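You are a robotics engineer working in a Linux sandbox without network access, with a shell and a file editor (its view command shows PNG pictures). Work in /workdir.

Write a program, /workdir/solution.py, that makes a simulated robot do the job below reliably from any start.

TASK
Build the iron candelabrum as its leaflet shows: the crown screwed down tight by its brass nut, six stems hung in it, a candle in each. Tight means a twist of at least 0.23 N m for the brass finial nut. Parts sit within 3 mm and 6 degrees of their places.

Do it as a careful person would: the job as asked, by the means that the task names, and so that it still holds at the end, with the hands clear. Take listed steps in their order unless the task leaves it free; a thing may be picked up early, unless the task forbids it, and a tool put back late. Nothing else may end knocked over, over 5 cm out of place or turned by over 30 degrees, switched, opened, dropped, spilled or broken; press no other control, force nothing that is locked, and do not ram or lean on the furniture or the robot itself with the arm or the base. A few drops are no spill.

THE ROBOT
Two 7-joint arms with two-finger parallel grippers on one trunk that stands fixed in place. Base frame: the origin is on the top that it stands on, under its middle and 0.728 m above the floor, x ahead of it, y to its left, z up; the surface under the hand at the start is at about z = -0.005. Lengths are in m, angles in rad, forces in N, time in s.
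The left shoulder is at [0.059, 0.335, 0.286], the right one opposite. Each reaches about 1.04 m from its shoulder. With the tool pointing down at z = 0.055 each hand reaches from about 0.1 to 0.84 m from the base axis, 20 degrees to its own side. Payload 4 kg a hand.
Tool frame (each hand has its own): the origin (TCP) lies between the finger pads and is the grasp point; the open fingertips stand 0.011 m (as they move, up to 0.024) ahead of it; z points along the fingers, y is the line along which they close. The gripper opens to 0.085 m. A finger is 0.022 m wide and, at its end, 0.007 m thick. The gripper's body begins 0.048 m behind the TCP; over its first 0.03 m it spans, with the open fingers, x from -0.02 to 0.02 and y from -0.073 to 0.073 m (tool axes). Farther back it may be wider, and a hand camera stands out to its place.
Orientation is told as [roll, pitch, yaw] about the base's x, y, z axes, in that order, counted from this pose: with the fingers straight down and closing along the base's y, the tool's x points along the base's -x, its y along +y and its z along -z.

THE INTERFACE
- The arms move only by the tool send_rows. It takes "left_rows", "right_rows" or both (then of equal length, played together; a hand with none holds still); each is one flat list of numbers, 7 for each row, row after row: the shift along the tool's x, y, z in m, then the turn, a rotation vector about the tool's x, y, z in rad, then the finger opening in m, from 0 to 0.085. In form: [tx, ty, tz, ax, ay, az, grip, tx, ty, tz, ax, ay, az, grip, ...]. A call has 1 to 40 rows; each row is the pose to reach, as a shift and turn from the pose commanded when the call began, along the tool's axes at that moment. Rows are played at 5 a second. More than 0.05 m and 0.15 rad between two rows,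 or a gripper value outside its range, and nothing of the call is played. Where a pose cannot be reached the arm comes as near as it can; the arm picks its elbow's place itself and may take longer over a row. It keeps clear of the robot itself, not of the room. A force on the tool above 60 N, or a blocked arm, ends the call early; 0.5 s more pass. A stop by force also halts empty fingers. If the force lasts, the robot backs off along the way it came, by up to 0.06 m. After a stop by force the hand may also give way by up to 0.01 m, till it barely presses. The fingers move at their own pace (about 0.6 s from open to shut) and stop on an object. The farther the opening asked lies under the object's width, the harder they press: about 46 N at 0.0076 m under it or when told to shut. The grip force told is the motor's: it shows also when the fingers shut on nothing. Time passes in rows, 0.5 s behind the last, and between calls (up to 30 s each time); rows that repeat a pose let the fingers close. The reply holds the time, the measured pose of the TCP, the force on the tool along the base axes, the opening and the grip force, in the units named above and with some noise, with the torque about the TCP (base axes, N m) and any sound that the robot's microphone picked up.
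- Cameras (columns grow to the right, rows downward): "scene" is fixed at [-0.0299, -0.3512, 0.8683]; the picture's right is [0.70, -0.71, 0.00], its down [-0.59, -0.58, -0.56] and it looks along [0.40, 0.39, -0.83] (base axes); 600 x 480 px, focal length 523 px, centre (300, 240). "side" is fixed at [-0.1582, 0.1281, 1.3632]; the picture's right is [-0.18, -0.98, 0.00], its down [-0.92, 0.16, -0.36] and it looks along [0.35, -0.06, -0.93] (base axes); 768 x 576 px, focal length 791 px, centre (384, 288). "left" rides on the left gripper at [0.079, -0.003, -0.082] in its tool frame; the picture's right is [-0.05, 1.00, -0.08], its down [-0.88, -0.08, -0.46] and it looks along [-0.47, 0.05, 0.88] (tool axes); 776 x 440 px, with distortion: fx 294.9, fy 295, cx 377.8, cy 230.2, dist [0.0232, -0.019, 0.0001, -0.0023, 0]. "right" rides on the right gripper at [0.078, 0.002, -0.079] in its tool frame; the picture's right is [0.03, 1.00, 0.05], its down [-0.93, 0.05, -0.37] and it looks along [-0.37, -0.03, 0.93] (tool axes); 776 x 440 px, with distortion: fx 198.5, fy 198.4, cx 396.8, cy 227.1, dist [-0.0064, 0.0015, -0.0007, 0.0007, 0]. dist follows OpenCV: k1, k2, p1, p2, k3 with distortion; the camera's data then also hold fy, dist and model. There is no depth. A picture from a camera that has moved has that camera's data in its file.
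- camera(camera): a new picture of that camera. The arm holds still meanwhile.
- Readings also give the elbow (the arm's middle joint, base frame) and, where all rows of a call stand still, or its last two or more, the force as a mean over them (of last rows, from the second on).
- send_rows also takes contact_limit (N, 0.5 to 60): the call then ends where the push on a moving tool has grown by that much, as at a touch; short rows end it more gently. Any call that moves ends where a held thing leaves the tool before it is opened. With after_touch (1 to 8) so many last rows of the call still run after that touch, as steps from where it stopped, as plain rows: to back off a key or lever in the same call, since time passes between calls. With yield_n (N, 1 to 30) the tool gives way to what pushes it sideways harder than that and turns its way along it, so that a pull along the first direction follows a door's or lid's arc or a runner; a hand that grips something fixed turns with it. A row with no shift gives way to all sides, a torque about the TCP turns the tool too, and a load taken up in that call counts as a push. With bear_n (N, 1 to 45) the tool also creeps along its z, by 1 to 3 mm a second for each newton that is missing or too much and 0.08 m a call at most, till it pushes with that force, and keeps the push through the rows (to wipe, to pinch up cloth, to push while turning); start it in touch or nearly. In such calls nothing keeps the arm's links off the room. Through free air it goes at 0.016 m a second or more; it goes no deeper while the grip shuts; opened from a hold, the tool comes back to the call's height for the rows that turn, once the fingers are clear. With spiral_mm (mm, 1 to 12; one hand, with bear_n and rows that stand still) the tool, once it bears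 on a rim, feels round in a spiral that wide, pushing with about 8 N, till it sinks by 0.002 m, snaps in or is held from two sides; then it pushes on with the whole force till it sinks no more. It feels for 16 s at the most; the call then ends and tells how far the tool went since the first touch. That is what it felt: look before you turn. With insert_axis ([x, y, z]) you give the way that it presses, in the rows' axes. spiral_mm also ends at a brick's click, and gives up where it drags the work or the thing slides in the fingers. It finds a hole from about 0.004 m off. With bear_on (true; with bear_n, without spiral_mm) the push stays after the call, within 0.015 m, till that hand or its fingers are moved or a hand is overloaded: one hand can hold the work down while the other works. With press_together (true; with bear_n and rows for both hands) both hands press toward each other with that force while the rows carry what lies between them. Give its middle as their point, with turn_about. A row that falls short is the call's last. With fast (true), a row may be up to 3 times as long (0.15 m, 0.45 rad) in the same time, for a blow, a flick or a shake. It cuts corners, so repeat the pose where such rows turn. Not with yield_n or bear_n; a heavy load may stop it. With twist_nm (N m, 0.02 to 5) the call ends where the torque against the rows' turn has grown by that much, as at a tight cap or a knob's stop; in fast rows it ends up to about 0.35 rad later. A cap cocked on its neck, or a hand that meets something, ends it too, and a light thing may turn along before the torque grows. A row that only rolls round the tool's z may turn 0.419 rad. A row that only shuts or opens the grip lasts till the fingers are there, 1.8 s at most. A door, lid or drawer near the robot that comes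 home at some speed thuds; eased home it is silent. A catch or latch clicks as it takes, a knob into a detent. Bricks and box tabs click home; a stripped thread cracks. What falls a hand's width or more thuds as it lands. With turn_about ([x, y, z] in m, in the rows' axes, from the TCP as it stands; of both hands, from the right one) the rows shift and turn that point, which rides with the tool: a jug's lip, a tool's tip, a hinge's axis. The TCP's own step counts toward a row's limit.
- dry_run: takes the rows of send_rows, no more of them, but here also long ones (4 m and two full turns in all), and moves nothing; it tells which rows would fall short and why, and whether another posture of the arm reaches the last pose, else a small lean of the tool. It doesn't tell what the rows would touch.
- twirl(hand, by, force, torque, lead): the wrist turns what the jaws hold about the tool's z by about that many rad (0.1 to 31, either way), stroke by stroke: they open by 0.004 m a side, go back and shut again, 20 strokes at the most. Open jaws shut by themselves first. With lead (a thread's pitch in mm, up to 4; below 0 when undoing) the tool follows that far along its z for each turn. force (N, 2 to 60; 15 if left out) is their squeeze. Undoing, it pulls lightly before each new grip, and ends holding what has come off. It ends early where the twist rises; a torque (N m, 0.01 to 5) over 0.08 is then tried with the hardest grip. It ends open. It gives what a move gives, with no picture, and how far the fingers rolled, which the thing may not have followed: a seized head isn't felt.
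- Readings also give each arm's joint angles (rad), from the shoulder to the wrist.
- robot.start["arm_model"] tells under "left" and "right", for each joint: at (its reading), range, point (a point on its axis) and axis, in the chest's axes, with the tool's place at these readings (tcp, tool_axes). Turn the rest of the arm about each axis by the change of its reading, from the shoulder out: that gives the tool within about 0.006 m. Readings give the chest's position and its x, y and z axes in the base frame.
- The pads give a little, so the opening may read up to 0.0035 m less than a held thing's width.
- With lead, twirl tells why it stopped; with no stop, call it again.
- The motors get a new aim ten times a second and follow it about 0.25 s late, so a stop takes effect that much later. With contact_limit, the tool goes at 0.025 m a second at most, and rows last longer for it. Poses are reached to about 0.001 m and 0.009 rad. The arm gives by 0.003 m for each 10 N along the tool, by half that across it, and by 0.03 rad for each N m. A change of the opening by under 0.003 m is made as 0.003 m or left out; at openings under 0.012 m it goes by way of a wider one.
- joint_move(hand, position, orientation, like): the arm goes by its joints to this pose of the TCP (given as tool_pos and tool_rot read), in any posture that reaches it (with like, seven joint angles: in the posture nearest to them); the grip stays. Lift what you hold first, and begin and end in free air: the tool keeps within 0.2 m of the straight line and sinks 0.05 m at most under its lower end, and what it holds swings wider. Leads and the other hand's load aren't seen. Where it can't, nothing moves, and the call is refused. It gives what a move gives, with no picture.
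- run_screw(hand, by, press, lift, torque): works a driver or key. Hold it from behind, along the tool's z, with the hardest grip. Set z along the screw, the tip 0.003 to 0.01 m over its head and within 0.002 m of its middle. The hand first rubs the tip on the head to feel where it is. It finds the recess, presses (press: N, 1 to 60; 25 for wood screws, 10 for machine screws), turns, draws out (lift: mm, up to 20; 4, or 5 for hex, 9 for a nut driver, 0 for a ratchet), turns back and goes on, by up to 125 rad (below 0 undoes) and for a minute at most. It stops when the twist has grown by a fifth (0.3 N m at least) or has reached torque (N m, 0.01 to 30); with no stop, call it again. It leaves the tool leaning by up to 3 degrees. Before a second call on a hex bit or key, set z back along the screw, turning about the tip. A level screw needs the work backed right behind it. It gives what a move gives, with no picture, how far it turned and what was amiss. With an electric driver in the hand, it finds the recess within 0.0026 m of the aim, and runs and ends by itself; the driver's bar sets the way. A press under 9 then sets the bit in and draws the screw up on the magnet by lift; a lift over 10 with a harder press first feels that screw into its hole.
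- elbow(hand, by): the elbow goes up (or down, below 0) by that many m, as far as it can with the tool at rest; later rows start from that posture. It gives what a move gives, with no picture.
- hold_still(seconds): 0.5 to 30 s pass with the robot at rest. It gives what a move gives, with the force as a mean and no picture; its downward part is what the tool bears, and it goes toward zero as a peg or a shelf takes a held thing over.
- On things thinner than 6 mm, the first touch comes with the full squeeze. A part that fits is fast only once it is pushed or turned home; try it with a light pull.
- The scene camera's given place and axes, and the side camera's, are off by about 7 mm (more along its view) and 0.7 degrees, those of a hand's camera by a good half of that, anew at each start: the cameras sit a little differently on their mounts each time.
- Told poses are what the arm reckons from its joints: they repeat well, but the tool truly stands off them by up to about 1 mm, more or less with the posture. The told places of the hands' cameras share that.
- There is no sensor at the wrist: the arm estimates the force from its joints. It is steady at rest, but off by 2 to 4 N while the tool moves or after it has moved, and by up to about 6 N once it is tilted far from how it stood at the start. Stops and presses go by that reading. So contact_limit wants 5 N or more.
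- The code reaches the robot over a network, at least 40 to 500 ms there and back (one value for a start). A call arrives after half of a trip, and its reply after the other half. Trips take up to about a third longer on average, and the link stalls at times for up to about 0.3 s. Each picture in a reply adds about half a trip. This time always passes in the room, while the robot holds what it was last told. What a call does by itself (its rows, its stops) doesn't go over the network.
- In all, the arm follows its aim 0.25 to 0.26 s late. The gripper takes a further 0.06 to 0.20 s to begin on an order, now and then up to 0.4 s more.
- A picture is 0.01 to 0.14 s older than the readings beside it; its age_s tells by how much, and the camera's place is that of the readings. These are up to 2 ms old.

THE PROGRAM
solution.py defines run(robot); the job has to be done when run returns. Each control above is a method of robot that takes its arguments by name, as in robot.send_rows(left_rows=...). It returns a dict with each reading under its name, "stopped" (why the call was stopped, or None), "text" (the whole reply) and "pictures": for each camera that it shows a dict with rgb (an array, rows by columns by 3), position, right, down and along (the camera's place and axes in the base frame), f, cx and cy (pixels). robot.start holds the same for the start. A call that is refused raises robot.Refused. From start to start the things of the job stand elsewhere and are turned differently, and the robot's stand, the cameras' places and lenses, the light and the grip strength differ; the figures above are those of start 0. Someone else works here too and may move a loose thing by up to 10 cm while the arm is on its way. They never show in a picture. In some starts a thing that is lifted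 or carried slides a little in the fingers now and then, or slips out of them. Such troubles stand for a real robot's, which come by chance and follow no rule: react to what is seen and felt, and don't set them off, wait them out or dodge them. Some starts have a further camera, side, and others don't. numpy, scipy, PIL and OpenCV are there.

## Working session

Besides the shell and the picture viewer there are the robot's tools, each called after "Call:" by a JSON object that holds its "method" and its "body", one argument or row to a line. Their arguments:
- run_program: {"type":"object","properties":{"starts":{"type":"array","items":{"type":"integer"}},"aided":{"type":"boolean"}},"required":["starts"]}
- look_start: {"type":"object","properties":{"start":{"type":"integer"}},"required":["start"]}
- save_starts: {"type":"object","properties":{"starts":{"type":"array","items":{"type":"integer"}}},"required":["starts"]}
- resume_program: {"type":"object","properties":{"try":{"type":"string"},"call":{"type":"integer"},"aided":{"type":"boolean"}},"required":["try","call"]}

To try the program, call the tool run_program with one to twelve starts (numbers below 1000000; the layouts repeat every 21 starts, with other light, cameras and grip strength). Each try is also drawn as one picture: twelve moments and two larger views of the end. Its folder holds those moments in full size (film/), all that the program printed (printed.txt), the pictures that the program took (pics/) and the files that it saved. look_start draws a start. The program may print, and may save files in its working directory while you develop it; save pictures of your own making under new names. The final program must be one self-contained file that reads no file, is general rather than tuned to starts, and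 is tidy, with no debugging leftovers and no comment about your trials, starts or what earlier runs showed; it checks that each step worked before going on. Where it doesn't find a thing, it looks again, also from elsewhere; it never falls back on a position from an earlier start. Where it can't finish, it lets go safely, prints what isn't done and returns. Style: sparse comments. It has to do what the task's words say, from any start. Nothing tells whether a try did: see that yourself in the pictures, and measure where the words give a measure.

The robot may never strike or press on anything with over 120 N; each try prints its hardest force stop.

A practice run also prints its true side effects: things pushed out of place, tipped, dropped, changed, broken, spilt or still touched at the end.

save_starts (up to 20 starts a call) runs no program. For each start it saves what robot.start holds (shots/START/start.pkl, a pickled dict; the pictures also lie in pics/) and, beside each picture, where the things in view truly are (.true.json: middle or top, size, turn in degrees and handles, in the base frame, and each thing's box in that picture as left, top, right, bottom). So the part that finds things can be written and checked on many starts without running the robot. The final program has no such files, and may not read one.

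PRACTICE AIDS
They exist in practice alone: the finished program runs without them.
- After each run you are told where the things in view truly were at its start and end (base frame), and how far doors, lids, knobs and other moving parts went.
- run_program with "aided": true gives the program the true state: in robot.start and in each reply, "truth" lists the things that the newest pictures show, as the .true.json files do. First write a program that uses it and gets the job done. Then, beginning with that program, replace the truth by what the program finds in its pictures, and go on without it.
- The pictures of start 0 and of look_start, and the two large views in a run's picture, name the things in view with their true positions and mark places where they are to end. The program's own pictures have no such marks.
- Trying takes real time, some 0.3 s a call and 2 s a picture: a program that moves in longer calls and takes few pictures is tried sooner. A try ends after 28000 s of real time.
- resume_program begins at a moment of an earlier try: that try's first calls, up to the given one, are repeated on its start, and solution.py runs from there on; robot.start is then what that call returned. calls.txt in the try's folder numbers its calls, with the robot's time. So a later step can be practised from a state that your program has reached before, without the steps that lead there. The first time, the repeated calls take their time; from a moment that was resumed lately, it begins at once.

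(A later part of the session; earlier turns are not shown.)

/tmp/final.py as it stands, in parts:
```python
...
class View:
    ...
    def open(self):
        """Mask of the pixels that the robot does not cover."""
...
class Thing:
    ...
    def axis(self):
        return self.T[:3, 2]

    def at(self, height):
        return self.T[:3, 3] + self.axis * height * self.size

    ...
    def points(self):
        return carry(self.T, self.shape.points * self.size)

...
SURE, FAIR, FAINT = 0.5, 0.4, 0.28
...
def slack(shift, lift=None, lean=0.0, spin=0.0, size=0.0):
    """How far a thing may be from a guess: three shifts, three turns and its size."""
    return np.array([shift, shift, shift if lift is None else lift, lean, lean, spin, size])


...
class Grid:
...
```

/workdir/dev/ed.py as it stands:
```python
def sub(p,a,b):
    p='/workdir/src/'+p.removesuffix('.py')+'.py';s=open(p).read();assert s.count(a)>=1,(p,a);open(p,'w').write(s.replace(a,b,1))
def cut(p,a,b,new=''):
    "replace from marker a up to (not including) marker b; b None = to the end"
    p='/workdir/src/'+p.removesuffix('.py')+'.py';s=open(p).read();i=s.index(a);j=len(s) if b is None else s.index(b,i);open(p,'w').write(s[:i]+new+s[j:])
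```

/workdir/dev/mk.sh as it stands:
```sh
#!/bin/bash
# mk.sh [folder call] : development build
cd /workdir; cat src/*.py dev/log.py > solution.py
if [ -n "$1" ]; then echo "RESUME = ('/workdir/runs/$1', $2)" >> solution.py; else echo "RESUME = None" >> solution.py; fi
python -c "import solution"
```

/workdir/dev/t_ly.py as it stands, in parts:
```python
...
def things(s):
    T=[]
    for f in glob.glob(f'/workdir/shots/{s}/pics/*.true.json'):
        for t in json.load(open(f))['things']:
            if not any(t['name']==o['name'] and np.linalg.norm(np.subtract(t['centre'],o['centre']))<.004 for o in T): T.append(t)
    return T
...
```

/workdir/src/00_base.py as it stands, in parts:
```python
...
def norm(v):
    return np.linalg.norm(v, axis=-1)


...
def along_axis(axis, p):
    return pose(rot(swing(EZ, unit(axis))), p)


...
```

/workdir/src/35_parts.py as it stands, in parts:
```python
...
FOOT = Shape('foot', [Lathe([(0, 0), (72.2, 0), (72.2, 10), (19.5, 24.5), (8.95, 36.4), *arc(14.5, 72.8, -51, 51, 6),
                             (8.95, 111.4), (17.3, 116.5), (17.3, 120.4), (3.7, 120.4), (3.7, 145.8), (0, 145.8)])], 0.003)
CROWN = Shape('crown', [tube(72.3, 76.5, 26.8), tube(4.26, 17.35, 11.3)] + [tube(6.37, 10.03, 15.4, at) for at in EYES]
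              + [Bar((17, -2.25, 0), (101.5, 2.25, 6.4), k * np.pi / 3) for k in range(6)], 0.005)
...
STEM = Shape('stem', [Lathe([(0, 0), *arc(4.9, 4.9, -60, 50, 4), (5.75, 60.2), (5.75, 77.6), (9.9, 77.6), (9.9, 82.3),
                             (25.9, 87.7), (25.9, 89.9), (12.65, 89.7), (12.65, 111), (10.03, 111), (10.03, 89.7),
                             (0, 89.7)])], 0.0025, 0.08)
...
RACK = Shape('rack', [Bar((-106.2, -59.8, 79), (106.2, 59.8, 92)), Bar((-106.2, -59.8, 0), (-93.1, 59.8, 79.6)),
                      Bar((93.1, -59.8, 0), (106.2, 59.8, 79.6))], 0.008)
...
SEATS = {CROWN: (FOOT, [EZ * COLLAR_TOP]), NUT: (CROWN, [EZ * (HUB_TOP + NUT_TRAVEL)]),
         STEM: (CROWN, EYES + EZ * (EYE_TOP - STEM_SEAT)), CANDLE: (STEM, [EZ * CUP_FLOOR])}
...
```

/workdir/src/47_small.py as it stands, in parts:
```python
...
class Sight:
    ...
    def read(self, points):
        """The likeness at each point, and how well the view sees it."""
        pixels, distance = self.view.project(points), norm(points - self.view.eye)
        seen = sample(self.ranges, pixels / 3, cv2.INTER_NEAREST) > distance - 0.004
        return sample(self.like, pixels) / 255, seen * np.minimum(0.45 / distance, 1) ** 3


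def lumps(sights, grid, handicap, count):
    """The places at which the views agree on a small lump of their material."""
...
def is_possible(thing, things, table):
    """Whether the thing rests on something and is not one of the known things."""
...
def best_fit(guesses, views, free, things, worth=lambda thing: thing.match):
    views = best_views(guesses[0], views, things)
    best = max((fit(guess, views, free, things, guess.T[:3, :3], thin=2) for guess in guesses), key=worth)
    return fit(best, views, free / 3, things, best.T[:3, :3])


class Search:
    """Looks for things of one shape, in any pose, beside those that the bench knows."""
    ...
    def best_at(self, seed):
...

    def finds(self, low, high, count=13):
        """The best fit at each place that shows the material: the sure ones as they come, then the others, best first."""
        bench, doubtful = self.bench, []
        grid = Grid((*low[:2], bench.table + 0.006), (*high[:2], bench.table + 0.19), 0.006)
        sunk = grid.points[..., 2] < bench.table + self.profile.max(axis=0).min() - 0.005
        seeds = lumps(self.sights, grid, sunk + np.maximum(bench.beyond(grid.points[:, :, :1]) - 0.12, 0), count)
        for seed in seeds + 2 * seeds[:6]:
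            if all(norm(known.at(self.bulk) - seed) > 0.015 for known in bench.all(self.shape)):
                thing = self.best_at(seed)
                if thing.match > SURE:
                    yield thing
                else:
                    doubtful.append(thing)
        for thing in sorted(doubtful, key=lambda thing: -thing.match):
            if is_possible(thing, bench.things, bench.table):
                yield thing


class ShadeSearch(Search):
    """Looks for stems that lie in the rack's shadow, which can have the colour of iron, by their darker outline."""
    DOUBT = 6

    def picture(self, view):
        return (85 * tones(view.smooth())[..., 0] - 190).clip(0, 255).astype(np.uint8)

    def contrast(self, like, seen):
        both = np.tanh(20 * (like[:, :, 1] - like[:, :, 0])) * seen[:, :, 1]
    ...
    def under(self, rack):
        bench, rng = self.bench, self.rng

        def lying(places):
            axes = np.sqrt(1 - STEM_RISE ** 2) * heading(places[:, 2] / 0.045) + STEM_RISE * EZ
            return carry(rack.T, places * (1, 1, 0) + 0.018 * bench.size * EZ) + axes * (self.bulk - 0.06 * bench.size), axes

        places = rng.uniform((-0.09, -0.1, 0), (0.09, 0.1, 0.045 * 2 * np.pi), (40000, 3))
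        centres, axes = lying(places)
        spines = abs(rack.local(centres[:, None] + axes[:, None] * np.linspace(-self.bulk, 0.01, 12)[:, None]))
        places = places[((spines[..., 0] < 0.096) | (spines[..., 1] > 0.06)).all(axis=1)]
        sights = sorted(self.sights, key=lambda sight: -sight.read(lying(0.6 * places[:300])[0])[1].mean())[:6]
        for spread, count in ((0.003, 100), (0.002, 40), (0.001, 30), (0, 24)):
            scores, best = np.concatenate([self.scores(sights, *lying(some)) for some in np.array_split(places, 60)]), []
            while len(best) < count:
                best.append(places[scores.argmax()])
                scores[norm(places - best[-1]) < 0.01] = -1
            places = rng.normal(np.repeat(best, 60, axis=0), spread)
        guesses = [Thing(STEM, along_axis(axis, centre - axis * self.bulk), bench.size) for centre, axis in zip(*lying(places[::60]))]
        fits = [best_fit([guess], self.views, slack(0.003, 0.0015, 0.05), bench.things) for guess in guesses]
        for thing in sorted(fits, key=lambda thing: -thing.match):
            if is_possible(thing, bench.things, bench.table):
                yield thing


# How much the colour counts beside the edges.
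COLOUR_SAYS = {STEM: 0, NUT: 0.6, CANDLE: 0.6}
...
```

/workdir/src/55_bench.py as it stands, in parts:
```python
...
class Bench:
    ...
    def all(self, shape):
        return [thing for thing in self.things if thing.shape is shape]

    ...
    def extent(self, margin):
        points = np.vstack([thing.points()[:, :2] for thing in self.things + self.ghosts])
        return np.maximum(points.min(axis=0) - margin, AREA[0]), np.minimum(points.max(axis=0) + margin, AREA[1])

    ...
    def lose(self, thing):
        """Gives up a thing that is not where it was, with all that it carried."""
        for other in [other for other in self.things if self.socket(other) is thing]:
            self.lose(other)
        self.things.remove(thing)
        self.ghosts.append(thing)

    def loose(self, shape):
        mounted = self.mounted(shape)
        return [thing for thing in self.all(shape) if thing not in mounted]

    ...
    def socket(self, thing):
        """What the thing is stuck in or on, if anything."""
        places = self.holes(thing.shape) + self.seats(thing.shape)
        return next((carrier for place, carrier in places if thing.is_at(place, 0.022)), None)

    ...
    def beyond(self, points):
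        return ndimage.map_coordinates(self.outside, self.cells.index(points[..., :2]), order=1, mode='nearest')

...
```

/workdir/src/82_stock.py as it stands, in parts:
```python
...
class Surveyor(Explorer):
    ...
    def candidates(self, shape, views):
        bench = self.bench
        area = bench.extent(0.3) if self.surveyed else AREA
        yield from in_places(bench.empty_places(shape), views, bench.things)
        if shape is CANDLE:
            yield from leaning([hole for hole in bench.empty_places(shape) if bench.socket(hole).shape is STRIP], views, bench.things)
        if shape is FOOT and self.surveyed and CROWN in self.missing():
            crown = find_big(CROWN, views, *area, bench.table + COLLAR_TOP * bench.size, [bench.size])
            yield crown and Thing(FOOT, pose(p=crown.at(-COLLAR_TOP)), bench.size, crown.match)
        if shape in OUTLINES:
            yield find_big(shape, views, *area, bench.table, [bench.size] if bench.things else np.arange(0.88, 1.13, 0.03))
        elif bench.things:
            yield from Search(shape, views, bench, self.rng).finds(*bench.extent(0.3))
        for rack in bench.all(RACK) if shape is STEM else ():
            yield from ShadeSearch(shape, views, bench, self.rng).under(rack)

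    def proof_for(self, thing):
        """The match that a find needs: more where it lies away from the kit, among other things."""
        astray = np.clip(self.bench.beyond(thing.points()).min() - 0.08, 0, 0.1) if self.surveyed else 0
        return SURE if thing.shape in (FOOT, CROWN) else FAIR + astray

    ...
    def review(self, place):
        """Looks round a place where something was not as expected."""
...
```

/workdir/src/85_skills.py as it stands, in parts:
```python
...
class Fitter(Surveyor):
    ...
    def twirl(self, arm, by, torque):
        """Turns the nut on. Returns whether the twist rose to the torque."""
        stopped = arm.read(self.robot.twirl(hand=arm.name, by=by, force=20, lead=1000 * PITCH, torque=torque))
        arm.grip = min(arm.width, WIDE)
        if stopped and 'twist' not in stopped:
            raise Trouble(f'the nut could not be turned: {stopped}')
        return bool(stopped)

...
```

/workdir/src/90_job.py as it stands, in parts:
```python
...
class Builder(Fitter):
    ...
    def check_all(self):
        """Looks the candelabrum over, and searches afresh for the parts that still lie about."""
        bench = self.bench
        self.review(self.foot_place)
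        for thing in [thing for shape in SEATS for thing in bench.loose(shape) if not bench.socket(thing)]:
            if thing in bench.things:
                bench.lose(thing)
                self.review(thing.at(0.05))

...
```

```bash
cd /workdir; grep -v '^    #\|   held' runs/035_start101/printed.txt | cut -c1-130 | grep -v "INSERT\|inserted\|^ *$\|candle \[\|SLOW\| t[0-3]\.[0-9] " | head -50
```

```text
STEP at call 551 t1574 cpu1 [1, 1, 5, 5]
 FOUND missing ['stem'] hints []
 FOUND 
     stem [411.5 -266.6 1.3] t75.6 m0.49 missing [] hints []
 FOUND missing ['stem'] hints ['[396.9 -154.4 12.1]']
 FOUND 
     stem [488.3 -131.2 51.0] t110.8 m0.42 missing [] hints []
STEP at call 616 t1772 cpu109 [1, 1, 5, 5]
 GRASP stem [488.3 -131.2 51.0] t110.8 left cost 13.8 lean 45 w23/34 way [-50.0 2.2 3.0]
the fingers missed the stem
 FOUND missing [] hints []
STEP at call 647 t1866 cpu142 [1, 1, 5, 5]
 GRASP stem [488.3 -131.2 51.0] t110.8 left cost 17.0 lean 41 w23/31 way [-50.0 2.2 3.0]
   see stem [488.3 -131.2 51.0] t110.8 moved [-3.1 -0.6 0.8] m0.11 n1 NOT SEEN  TRUE [-27.4 -87.9 -18.8] t76
the stem is not where it should be
 FOUND missing ['stem'] hints ['[391.0 -158.1 28.5]']
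 FOUND missing ['stem'] hints ['[463.4 -121.4 40.9]']
 FOUND missing ['stem'] hints ['[461.9 -106.7 44.7]']
 FOUND 
     stem [411.5 -266.5 1.0] t75.1 m0.46 missing [] hints []
STEP at call 719 t2138 cpu296 [1, 1, 5, 5]
 GRASP stem [411.5 -266.5 1.0] t75.1 left cost 13.8 lean 66 w4/15 way [-68.0 42.2 3.0]
 ROUTE left legs 3 len 2.1 hazard 0.1/0.6/0.6 gap 30/3/11 cpu 1.6
   see stem [410.5 -266.4 1.4] t75.4 moved [-1.0 0.1 0.4] m0.37 n1   TRUE [0.1 -0.2 -0.3] t76
   see stem [410.2 -266.6 1.8] t75.8 moved [-0.3 -0.2 0.4] m0.42 n2   TRUE [0.0 0.0 -0.3] t76
   see stem [351.2 -224.5 2.8] t76.6 moved [8.8 1.0 1.0] m0.57 n1   TRUE [-0.6 -0.3 -0.7] t76
STEP at call 734 t2197 cpu318 [1, 1, 5, 5]
 GRASP stem [351.2 -224.5 2.8] t76.6 left cost 4.8 lean 32 w23/32 way [0.0 0.0 110.0]
 ROUTE left legs 2 len 1.6 hazard 4.2/4.2/0.0 gap -5/-5/30 cpu 2.1
   see stem [351.2 -224.8 2.7] t76.6 moved [0.0 -0.2 -0.1] m0.53 n1   TRUE [-0.2 -0.0 -0.5] t76
   see stem [351.6 -224.6 2.2] t76.5 moved [0.3 0.2 -0.5] m0.56 n2   TRUE [-0.4 -0.1 -0.2] t76
STEP at call 755 t2248 cpu328 [1, 1, 6, 5]
STEP at call 780 t2294 cpu330 [1, 1, 6, 6]
 FOUND missing [] hints []
STEP at call 797 t2331 cpu334 [1, 1, 6, 6]
The candelabrum is built.
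END t2331 cpu334 calls 797 pics 65
```

```bash
cd /workdir && python - <<'E'
exec(open('dev/ed.py').read())
if 'surest_first' not in open('src/47_small.py').read():
    cut('47_small','    def finds(self, low, high','class ShadeSearch','''    def finds(self, low, high, count=13):
        """The best fit at each place that shows the material; the likeliest places are tried more than once."""
        bench = self.bench
        grid = Grid((*low[:2], bench.table + 0.006), (*high[:2], bench.table + 0.19), 0.006)
        sunk = grid.points[..., 2] < bench.table + self.profile.max(axis=0).min() - 0.005
        seeds = lumps(self.sights, grid, sunk + np.maximum(bench.beyond(grid.points[:, :, :1]) - 0.12, 0), count)
        for seed in seeds + seeds[:6] + seeds[:3]:
            if all(norm(known.at(self.bulk) - seed) > 0.015 for known in bench.all(self.shape)):
                yield self.best_at(seed)


''')
    cut('47_small','        guesses = [Thing(STEM, along_axis(axis, centre - axis * self.bulk), bench.size) for centre, axis in zip(*lying','# How much the colour counts','''        for centre, axis in zip(*lying(places[::60])):
            guess = Thing(STEM, along_axis(axis, centre - axis * self.bulk), bench.size)
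            yield best_fit([guess], self.views, slack(0.003, 0.0015, 0.05), bench.things)


def surest_first(finds, bench):
    """The sure finds as they come, then the others, best first."""
    doubtful = []
    for thing in finds:
        if thing.match < SURE:
            doubtful.append(thing)
        elif is_possible(thing, bench.things, bench.table):
            yield thing
    for thing in sorted(doubtful, key=lambda thing: -thing.match):
        if is_possible(thing, bench.things, bench.table):
            yield thing


''')
    cut('82_stock','''            yield from Search(shape, views, bench, self.rng).finds''','''    def proof_for''','''            racks = bench.all(RACK) if shape is STEM else ()
            shaded = (thing for rack in racks for thing in ShadeSearch(shape, views, bench, self.rng).under(rack))
            yield from surest_first(itertools.chain(Search(shape, views, bench, self.rng).finds(*bench.extent(0.3)), shaded), bench)

''')
    sub('82_stock','more where it lies away from the kit, among other things."""','more in an unlikely pose, or away from the kit among other things."""')
    sub('82_stock','''        return SURE if thing.shape in (FOOT, CROWN) else FAIR + astray''','''        cup_down = thing.shape is STEM and thing.axis[2] < 0
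        return SURE if thing.shape in (FOOT, CROWN) or cup_down else FAIR + astray''')
    cut('90_job','''        self.review(self.foot_place)
        for thing in [thing for shape in SEATS''','''            if thing in bench.things:
                bench.lose(thing)
                self.review''','''        strays = [thing for shape in SEATS for thing in bench.loose(shape) if not bench.socket(thing)]
        self.review(self.foot_place)
        for thing in strays:
''')
E
dev/mk.sh; awk '/GRASP nut \[30/,/STEP at call 2[4-9]/' runs/034_start206/printed.txt | cut -c1-150 | grep -v "joint . t[6-9]" | head -40; grep -n "twirl" -B6 runs/034_start206/calls.txt | cut -c1-260 | head -12; ls runs/034_start206/film | head -20
```

```text
 GRASP nut [302.6 108.2 128.3] t0.0 right cost 1.7 lean 0 w28/46 way [-0.0 0.0 9.4]
    #180 send_ r t448 [331.6 45.5 200.1] F [-2. -2. -3.] w46.4
    #181 joint r t451 [321.2 4.1 211.5] F [-2. -1.  1.] w46.4
    #182 joint r t454 [302.8 108.2 231.1] F [-0. -0. -0.] w46.4
   see nut [303.5 108.0 128.2] t0.0 moved [0.9 -0.2 -0.0] m0.51 n1   TRUE [-0.5 0.0 -0.0] t0
    #184 send_ r t456 [303.2 108.2 189.5] F [ 1. -0.  2.] w46.4 contact_limit=8
   see nut [303.4 108.1 128.3] t0.0 moved [-0.1 0.1 0.0] m0.57 n2   TRUE [-0.4 -0.1 -0.1] t0
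    #186 send_ r t459 [302.9 108.1 156.0] F [-1.  1.  2.] w46.4 contact_limit=8
    #187 send_ r t460 [303.0 107.9 156.3] F [ 0. -2.  2.] w28.5
    #188 twirl r t519 [303.3 107.8 155.0] F [-1. -1.  0.] w42.5 !fingers rolled: 12.566 !strokes: 6
    #189 send_ r t520 [302.7 108.4 154.0] F [ 0. -1.  1.] w42.5
    #190 twirl r t577 [294.0 105.6 134.9] F [-1. -1.  1.] w4.3 !fingers rolled: 3.665 !strokes: 8 !stopped: the grip shut on nothing
the nut could not be turned: the grip shut on nothing
    #191 send_ r t578 [298.2 106.3 174.1] F [-0. -1. -3.] w3.9 !stopped in row 5 (right hand): the held thing left the tool
    #192 send_ l t580 [14.2 596.0 455.5] F [-0. -0.  1.] w84.6
    #193 send_ r t582 [298.2 106.3 173.9] F [-1. -1. -3.] w85.0
    #194 joint r t586 [461.6 94.2 381.0] F [-0. -1. -2.] w85.0
    #195 joint r t588 [552.0 -79.5 677.9] F [ 0. -0. -2.] w85.0
    #196 joint r t591 [465.8 21.2 442.0] F [-0.  1.  2.] w85.0
    #197 joint r t593 [301.3 30.8 257.5] F [ 2. -0.  1.] w85.0
    #199 joint r t596 [343.6 72.9 260.2] F [-1. -1.  1.] w85.0
    #200 joint r t598 [381.9 97.9 254.5] F [-2. -1.  1.] w85.0
   see foot [302.0 107.9 -1.8] t0.0 moved [0.3 1.0 0.3] m0.09 n5 NOT SEEN  TRUE [34.0 9.1 -0.6] t0
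   see candle [278.0 -118.2 2.9] t0.5 moved [0.2 -1.3 -0.3] m0.50 n2   TRUE [0.2 0.9 -0.2] t0
   see candle [280.8 -72.9 3.1] t0.3 moved [-0.1 -0.7 -0.4] m0.50 n2   TRUE [0.4 0.8 -0.4] t0
 FOUND 
     foot [336.4 117.4 -2.3] t0.0 m0.59 
     crown [336.3 117.4 109.1] t0.0 m0.58 
     nut [336.4 117.3 124.6] t0.0 m0.57 missing [] hints []
STEP at call 208 t611 cpu141 [1, 1, 0, 0]
 GRASP nut [336.4 117.3 124.6] t0.0 right cost 1.4 lean 0 w28/44 way [0.0 0.0 9.4]
    #209 send_ r t616 [222.1 56.1 252.0] F [1. 2. 1.] w44.5
   see nut [336.3 117.4 124.7] t0.0 moved [-0.1 0.1 0.1] m0.51 n1   TRUE [-0.3 -0.4 0.5] t0
    #212 send_ r t620 [336.3 117.4 186.9] F [-2. -1.  1.] w44.5 contact_limit=8
   see nut [336.2 117.6 124.9] t0.0 moved [-0.1 0.2 0.2] m0.57 n2   TRUE [-0.2 -0.6 0.3] t0
    #214 send_ r t623 [336.2 117.2 152.7] F [ 0. -1.  2.] w44.5 contact_limit=8
    #215 send_ r t624 [336.0 117.3 153.0] F [-0. -1.  2.] w28.5
    #216 twirl r t674 [336.8 117.2 150.6] F [-0.  0. -1.] w42.5 !fingers rolled: 12.566 !strokes: 5
    #217 send_ r t675 [336.8 117.2 150.6] F [-1.  0. -1.] w42.5
    #218 twirl r t735 [336.4 117.3 149.6] F [-2.  1. -0.] w42.5 !fingers rolled: 12.566 !strokes: 6
182-182 453.5 s joint_move
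183-183 453.6 s camera
184-184 456.3 s send_rows
185-185 456.4 s camera
186-186 458.6 s send_rows
187-187 460.2 s send_rows
188:188 518.9 s twirl
189-189 519.9 s send_rows
190:190 577.2 s twirl
--
210-210 617.7 s joint_move
211-211 617.8 s camera
00_0s.png
01_37s.png
02_68s.png
03_136s.png
04_251s.png
05_314s.png
06_442s.png
07_674s.png
08_958s.png
09_1313s.png
10_1456s.png
11_1629s.png
```

```bash
cd /workdir && grep -n "def margin" -B2 -A6 src/10_kin.py; cat > solution.py <<'E'
import numpy as np
def run(robot):
    s=robot.start; print(np.round(s['right_joint angles'],2), s['right_tool_pos'], s['right_tool_rot'], s['right_elbow'], 'left', s['left_tool_pos'], s['left_elbow'])
    for k in range(4):
        r=robot.twirl(hand='right',by=np.pi,force=20,lead=1.25,torque=0.13)
        print(np.round(r['right_joint angles'],2), r['right_tool_pos'], r['right_tool_rot'], r['right_elbow'], r['stopped'], [l for l in r['text'].split('\n') if 'rolled' in l or 'strokes' in l])
        if r['stopped']: break
    print(' '*4000)
E
```

```text
37-        return T @ self.home, np.stack(places, -2), np.stack(axes, -2)
38-
39:    def margin(self, q):
40-        return np.minimum(q - self.low, self.high - q)
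41-
42-    def postures(self, T, swivels=(0, -0.4, 0.4, -0.8, 0.8)):
43-        """Rough postures that put the tool at T, with the elbow swung by these angles from its top."""
44-        reach = T[:3, 3] - self.hand * T[:3, 2] - self.shoulder
45-        span = norm(reach)
```

Call:
{"method": "resume_program", "body": {
  "try": "034_start206",
  "call": 189
}}

```text
start 206: the program ran to its end; ended at 609 s after 4 calls; force stops 0; side effects: the hand isn't clear of cb crown; picture: runs/036_start206/film.png
truly, at the start (base frame, m): candelabrum foot middle [0.384, 0.074, 0.065], turned -174.0 degrees; iron crown ring middle [0.411, 0.268, 0.01], turned -99.0 degrees; iron candle stem middle [0.399, -0.118, 0.063], turned -94.0 degrees; thin dinner candle middle [0.281, -0.072, 0.045], turned -94.0 degrees; iron candle stem middle [0.382, -0.216, 0.014], turned -35.0 degrees; thin dinner candle middle [0.278, -0.117, 0.045], turned -94.0 degrees; iron candle stem middle [0.391, -0.246, 0.063], turned -94.0 degrees; thin dinner candle middle [0.275, -0.162, 0.045], turned -94.0 degrees; iron candle stem middle [0.463, -0.122, 0.063], turned -94.0 degrees; thin dinner candle middle [0.272, -0.206, 0.045], turned -94.0 degrees; iron candle stem middle [0.459, -0.186, 0.063], turned -94.0 degrees; thin dinner candle middle [0.269, -0.251, 0.045], turned -94.0 degrees; iron candle stem middle [0.455, -0.251, 0.063], turned -94.0 degrees; thin dinner candle middle [0.266, -0.295, 0.045], turned -94.0 degrees; brass finial nut middle [0.199, 0.271, 0.012], turned -104.0 degrees; small red wine bottle middle [0.234, -0.511, 0.026], turned 86.0 degrees
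truly, at the end (base frame, m): candelabrum foot middle [0.307, 0.109, 0.065], turned -174.0 degrees; iron crown ring middle [0.306, 0.109, 0.122], turned -160.0 degrees; iron candle stem middle [0.399, -0.118, 0.063], turned -94.0 degrees; thin dinner candle middle [0.281, -0.072, 0.045], turned -94.0 degrees; iron candle stem middle [0.382, -0.216, 0.014], turned -35.0 degrees; thin dinner candle middle [0.278, -0.117, 0.045], turned -94.0 degrees; iron candle stem middle [0.391, -0.246, 0.063], turned -94.0 degrees; thin dinner candle middle [0.275, -0.162, 0.045], turned -94.0 degrees; iron candle stem middle [0.463, -0.122, 0.063], turned -94.0 degrees; thin dinner candle middle [0.272, -0.206, 0.045], turned -94.0 degrees; iron candle stem middle [0.459, -0.186, 0.063], turned -94.0 degrees; thin dinner candle middle [0.269, -0.251, 0.045], turned -94.0 degrees; iron candle stem middle [0.455, -0.251, 0.063], turned -94.0 degrees; thin dinner candle middle [0.266, -0.295, 0.045], turned -94.0 degrees; brass finial nut middle [0.307, 0.109, 0.144], turned -64.0 degrees; candelabrum leaflet middle [0.611, 0.144, 0.12], turned -93.0 degrees
```

```bash
cd /workdir && cat runs/036_start206/printed.txt | head -60 && wc -l src/*.py
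```

```text
[ 1.08  0.59  0.03  1.56 -0.02  0.98 -0.7 ] [0.3027, 0.1083, 0.1541] [-0.012, 0.009, -2.799] [0.175, -0.1271, 0.636] left [0.0143, 0.5961, 0.4556] [0.0558, 0.2899, 0.7051]
[ 1.78  1.22  1.72  1.6  -1.22  1.69 -3.08] [0.3022, 0.1075, 0.1533] [0.007, -0.014, 0.195] [-0.0111, 0.06, 0.4271] None ['fingers rolled: 3.142', 'strokes: 4']
[ 1.5   0.69  0.75  1.57 -0.53  1.08 -0.42] [0.306, 0.1087, 0.1484] [-0.01, -0.002, -2.95] [0.085, -0.06, 0.6068] None ['fingers rolled: 3.142', 'strokes: 3']
[ 1.37  0.64  0.51  1.57 -0.36  1.02 -0.56] [0.3069, 0.1089, 0.1477] [-0.016, 0.0, -2.955] [0.1168, -0.0841, 0.6221] None ['fingers rolled: 3.142', 'strokes: 3']
[ 1.24  0.61  0.32  1.58 -0.25  0.98 -0.64] [0.3068, 0.1086, 0.1474] [-0.035, -0.007, -2.948] [0.144, -0.1041, 0.6301] None ['fingers rolled: 3.142', 'strokes: 3']
                                                                                                                                                                                                                                                                                                                                                                                                                                                                                                                                                                                                                                                                                                                                                                                                                                                                                                                                                                                                                                                                                                                                                                                                                                                                                                                                                                                                                                                                                                                                                                                                                                 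                                                                                                                                                                                                                                                                                                                                                                                                                                                                                                                                                                                                                                                                                                                                                                                                                                                                                                                                                                                                                                                                                                                                                                                                                                                                                                                                                                                                                                                                                                                                                                                                                                                                                                                                                                                                                                                                                                                                                                                                                                                                                                                                                                                                                                                                                                                                                                                                                                                                                                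                               
   108 src/00_base.py
    78 src/10_kin.py
    86 src/15_hand.py
    86 src/20_view.py
   163 src/30_shape.py
    43 src/35_parts.py
   111 src/40_fit.py
    76 src/42_calib.py
    85 src/43_stereo.py
    82 src/45_find.py
   257 src/47_small.py
   142 src/55_bench.py
   192 src/60_arm.py
    49 src/70_plan.py
   222 src/72_grips.py
   121 src/80_look.py
   162 src/82_stock.py
   247 src/85_skills.py
   296 src/90_job.py
  2606 total
```

```bash
cd /workdir && cat src/85_skills.py
```

```text
# ---------------------------------------------------------------- handling the parts

# Well above the 0.23 N m that count as tight, since the arm only estimates the twist; lower if the pads slip.
FINAL_TORQUES = 0.38, 0.38, 0.38, 0.36, 0.33, 0.3, 0.3
# Forces, each used while the part is short of its seat by more than the length beside it.
PUSHES = (6, 0.002), (12, 0.002), (20, 0.002)
CANDLE_PUSHES = (11, -0.004), (20, 0.001), (30, 0.002), (36, 0.003)


class Fitter(Surveyor):
    def __init__(self, robot):
        super().__init__(robot)
        self.visit, self.failed = None, []
        self.tight = False

    def shunned(self, arm, tools):
        """The extra cost of tool poses like those at which something went wrong."""
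        cost = np.zeros(len(tools))
        for visit in self.failed:
            alike = (norm(tools[:, :3, 3] - visit.tool[:3, 3]) < 0.03) & (np.sum(tools[:, :3, :3] * visit.tool[:3, :3], (1, 2)) > 2.7)
            cost += 4 * alike * (visit.arm is arm)
        return cost

    def expect(self, thing, views, least=FAINT):
        if not self.confirm(thing, views, least=least):
            self.bench.lose(thing)
            raise Trouble(f'the {thing.shape.name} is not where it should be')

    def check_ends(self, candle, views):
        """The ends of a lying candle are best told apart from close by."""
        guesses = candle, candle.moved(along_axis(-candle.axis, candle.at(0.089)))
        same, flipped = (fit(guess, views, slack(0.001, 0.003, 0.03), neighbours(candle, self.bench.things), guess.T[:3, :3])
                         for guess in guesses)
        if flipped.match > same.match + 0.025:
            candle.T = flipped.T
            raise Trouble('the candle lies the other way round')

    def grasp(self, visit):
        """Closes the fingers on a thing and returns it as it sits between them."""
        arm, thing, self.visit = visit.arm, visit.site.thing, visit
        grip = inverse(thing.T) @ visit.tool
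        arm.fingers(visit.opening)
        self.travel(arm, shifted(visit.tool, visit.empty), visit.first)
        arm.way_out, views = [arm.T], []
        for share in (0.45, 0):
            views.append(self.snap(arm))
            if in_sight(thing, views[0], self.bench.all(RACK)) > 0.2:
                self.expect(thing, views, FAINT if share else 0.8 * thing.match)
            arm.glide(shifted(thing.T @ grip, visit.empty * share), 0.005, contact_limit=8)
        if thing.shape is CANDLE and not visit.site.carrier:
            self.check_ends(thing, views)
        arm.fingers(visit.grip.width - 0.0045 if thing.shape is CANDLE else 0, 2)
        if not max(visit.grip.width - 0.0035, 0.0007) < arm.width < visit.grip.width + visit.grip.play + 0.0035:
            arm.fingers(visit.opening)
            raise Trouble(f'the fingers missed the {thing.shape.name}')
        off = (inverse(arm.T) @ thing.T @ grip)[:3, 3]
        return thing.moved(arm.T @ shifted(inverse(grip), off * (1, 0, 1)))

    def take(self, visit):
        arm, thing = visit.arm, self.grasp(visit)
        arm.hold(thing)
        self.bench.things.remove(visit.site.thing)
        start = arm.T
        for shift in visit.loaded:
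            if arm.line(shifted(start, shift), 0.005, contact_limit=15):
                arm.line(start, 0.005, contact_limit=25)
                self.let_go(arm, thing, visit)
                raise Trouble(f'the {thing.shape.name} is caught')
        arm.way_out = []

    def shove(self, visit):
        """Moves a thing a short way, just above the table."""
        arm, thing = visit.arm, visit.site.thing
        self.grasp(visit)
        start = arm.T
        for shift in visit.loaded:
            if arm.line(shifted(start, shift), 0.005, contact_limit=30 if thing.shape is FOOT else 12):
                break
        shift = (arm.T[:3, 3] - start[:3, 3]) * (1, 1, 0)
        arm.line(shifted(start, shift), 0.003)
        thing.T = shifted(thing.T, shift)
        visit.empty = best_approach(self.reach(arm, [thing]), arm.T, hand_with(visit.opening))[1]
        self.let_go(arm, thing, visit)

    def see_load(self, arm):
        """Sees how the part sits in the hand now. Returns the view, and whether one view is too little to go by."""
        view, guess = self.snap(arm), arm.held
        fits = [fit_held(guess, view, self.bench.things, *give) for give in ((0.001, 0.0007), (0.002, 0.006), (0.007, 0.009))]
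        best = int(np.argmax([found.match - 0.05 * k for k, found in enumerate(fits)]))
        if fits[best].match > FAINT:
            arm.hold(fits[best])
        return view, best == 2 or 0 < fits[best].match < FAINT

    def check_load(self, arm):
        view, doubtful = self.see_load(arm)
        if doubtful:
            raise Askew(f'the {arm.load.shape.name} has moved in the fingers')
        return view

    def inspect(self, arm):
        """Has the other hand look from both sides at the part that this one holds."""
        R, tcp, middle = arm.T[:3, :3], arm.T[:3, 3], arm.held.points().mean(axis=0)
        across = R[:, 1] * np.sign(R[:, 1] @ (self.other(arm).chain.shoulder - tcp))
        views = [view for turn in (-0.5, 0.5) for view in self.look(middle, np.arctan2(across[1], across[0]) + turn, 1.2, 0.24, close=True)]
        views.append(self.snap(arm))
        guesses = [(arm.held, give) for give in (0.003, 0.007, 0.014)]
        guesses += [(arm.held.moved(turned(arm.T, across * turn, tcp + 0.014 * R[:, 2])), 0.007) for turn in np.linspace(-1.1, 1.1, 12)]
        fits = [fit(guess, views, np.array([give, 0.0007, give, 0.02, 25 * give, 0.02, 0]), self.bench.things, R, tcp, 3)
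                for guess, give in guesses]
        arm.hold(max(fits, key=lambda found: found.match - 0.1 * angle_of(found.axis, arm.held.axis)))
        return views

    def put(self, arm, goals):
        """Puts the held part down at the best of the goals. Returns whether there was a way."""
        self.visit = visit = best_visit(self.reach(arm), goals, Grip(inverse(arm.load.T), arm.width), arm.q, False, self.shunned)
        if visit:
            self.travel(arm, shifted(visit.tool, visit.loaded[-1]), visit.first)
            arm.way_out = [arm.T]
            self.let_go(arm, self.insert(arm, visit.site) if visit.site.carrier else self.lay(arm, visit.site.thing), visit)
        return bool(visit)

    def let_go(self, arm, thing, visit):
        if thing not in self.bench.things:
            self.bench.add(thing)
        arm.load, arm.way_out = None, [shifted(arm.T, visit.empty)]
        arm.fingers(visit.opening, 2)
        arm.glide(arm.way_out[0], 0.012)
        arm.way_out = []
        self.expect(thing, [self.snap(arm)])

    @staticmethod
    def aim(arm, bottom, axis):
        """The tool pose that gives the held part this bottom and axis."""
        held = arm.held
        return shifted(turned(arm.T, swing(held.axis, axis), held.at(0)), bottom - held.at(0))

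    def lay(self, arm, goal):
        self.check_load(arm)
        T = self.aim(arm, goal.at(0), goal.axis)
        arm.glide(shifted(T, EZ * 0.025), 0.015)
        if not arm.line(shifted(T, -EZ * 0.01), 0.003, contact_limit=5) or arm.T[2, 3] > T[2, 3] + 0.008:
            raise Trouble(f'the {goal.shape.name} did not come to lie on the table')
        return arm.held.moved(shifted(T @ arm.load.T, (arm.T[:3, 3] - T[:3, 3]) * (1, 1, 0)))

    def insert(self, arm, site):
        """Lowers the held part into its seat by eye and by touch."""
        shape, carrier = site.thing.shape, site.carrier
        spot, entry = carry(inverse(carrier.T), site.thing.at(0)), ENTRY[shape] * carrier.size

        def above(height):
            return self.aim(arm, carry(carrier.T, spot + EZ * entry) + EZ * (height - entry), EZ)

        def off():
            return arm.held.at(0) - carry(carrier.T, spot)

        def entered():
            return norm(off()[:2]) < 0.006 and off()[2] < 0.7 * entry

        def press(force, rows, **options):
            arm.line(arm.T, rest=rows, bear_n=force, insert_axis=(-arm.T[2, :3]).tolist(), **options)

        for gap, within in ((0.011, 0.003), (0.006, 0.0008)):
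            view = self.check_load(arm)
            if in_sight(carrier, view, self.bench.things + [arm.held]) > (0.3 if carrier.shape is CROWN else 0.05):
                self.expect(carrier, [view])
            arm.glide(above(entry + gap), 0.005, within, contact_limit=7)
        touched = arm.line(above(-0.006), 0.004 if shape is STEM else 0.002, contact_limit=6)
        if touched and off()[2] > 0.5 * entry:
            press(6, 2, spiral_mm=3.5)
            if shape is CANDLE and entered():
                # Its push fit would keep the tilt that the spiral leaves.
                arm.line(above(off()[2]), 0.002)
        for force, short in CANDLE_PUSHES if shape is CANDLE else PUSHES:
            if entered() and off()[2] > short:
                if force > 25:
                    arm.fingers(0)
                press(force, int(8 + off()[2] / 0.003))
                if force > 15:
                    self.see_load(arm)
        if norm(off()[:2]) > 0.006 or not -0.0048 < off()[2] < min(0.6 * entry, 0.005):
            arm.way_out.insert(0, shifted(arm.T, EZ * (arm.way_out[0][2, 3] - arm.T[2, 3])))
            raise Askew(f'the {shape.name} did not find its seat')
        return arm.held.moved(pose((above(0) @ arm.load.T)[:3, :3], carry(carrier.T, spot)))

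    def twirl(self, arm, by, torque):
        """Turns the nut on. Returns whether the twist rose to the torque."""
        stopped = arm.read(self.robot.twirl(hand=arm.name, by=by, force=20, lead=1000 * PITCH, torque=torque))
        arm.grip = min(arm.width, WIDE)
        if stopped and 'twist' not in stopped:
            raise Trouble(f'the nut could not be turned: {stopped}')
        return bool(stopped)

    def steady(self, crown, arm):
        """Has the other hand hold the crown by an eye, clear of this hand as it rolls."""
        helper = self.other(arm)
        sweep = placed(arm.T @ np.array([pose(rot(EZ * k * np.pi / 8)) for k in range(16)]), CAMERA_BALLS).reshape(-1, 4)
        reach, site = Reach(helper, self.bench, np.vstack([self.body(helper), sweep]), [crown]), Site(crown, [(0, [EZ * 0.001])])
        visits = [best_visit(reach, [site], grip, helper.q, True, self.shunned) for grip in eye_grips(crown.size)]
        visit = min(filter(None, visits), key=lambda visit: visit.cost, default=None)
        if visit:
            self.grasp(visit)
        return visit

    def run_down(self, arm, travel):
        start = arm.T[:3, 3]
        for turns in range(2, 13, 2):
            if self.twirl(arm, 4 * np.pi, 0.13):
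                return
            arm.line(pose(arm.T[:3, :3], start - EZ * min(turns * PITCH, travel)))
        raise Trouble('the nut does not go down')

    def is_down(self, nut, crown, view):
        low, high = (fit(nut.moved(pose(p=crown.at(HUB_TOP + gap))), [view], slack(0.0006)).match for gap in (0, NUT_TRAVEL))
        return low > high

    def tighten(self, visit):
        """Screws the nut down till the twist has twice been reached with the foot standing still."""
        arm, nut, crown = visit.arm, visit.site.thing, visit.site.carrier
        self.grasp(visit)
        lowest = arm.T[2, 3] - max((nut.at(0) - crown.at(HUB_TOP))[2], 0)
        hold, reached, slipped, proofs = None, False, False, 0
        for torque in FINAL_TORQUES:
            if not (reached or slipped):
                self.run_down(arm, arm.T[2, 3] - lowest)
                nut.T = pose(p=crown.at(HUB_TOP))
            arm.line(shifted(arm.T, EZ * (lowest - arm.T[2, 3])))
            self.expect(crown, [self.snap(arm)])
            before, reached = crown.T, self.twirl(arm, 0.36, torque)
            self.expect(crown, [self.snap(arm)])
            slipped = apart(before, crown.T)[1] > (0.07 if hold else 0.03)
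            proofs += reached and not slipped
            if proofs == 2:
                break
            if slipped and not hold:
                hold = self.steady(crown, arm)
        if hold:
            self.let_go(hold.arm, crown, hold)
        self.visit = visit
        self.let_go(arm, nut, visit)
        if not self.is_down(nut, crown, self.snap(arm)):
            nut.T = pose(p=crown.at(HUB_TOP + NUT_TRAVEL))
            raise Trouble('the nut is not down')
        if not proofs:
            raise Trouble('the nut did not come tight')
        self.tight = True
```

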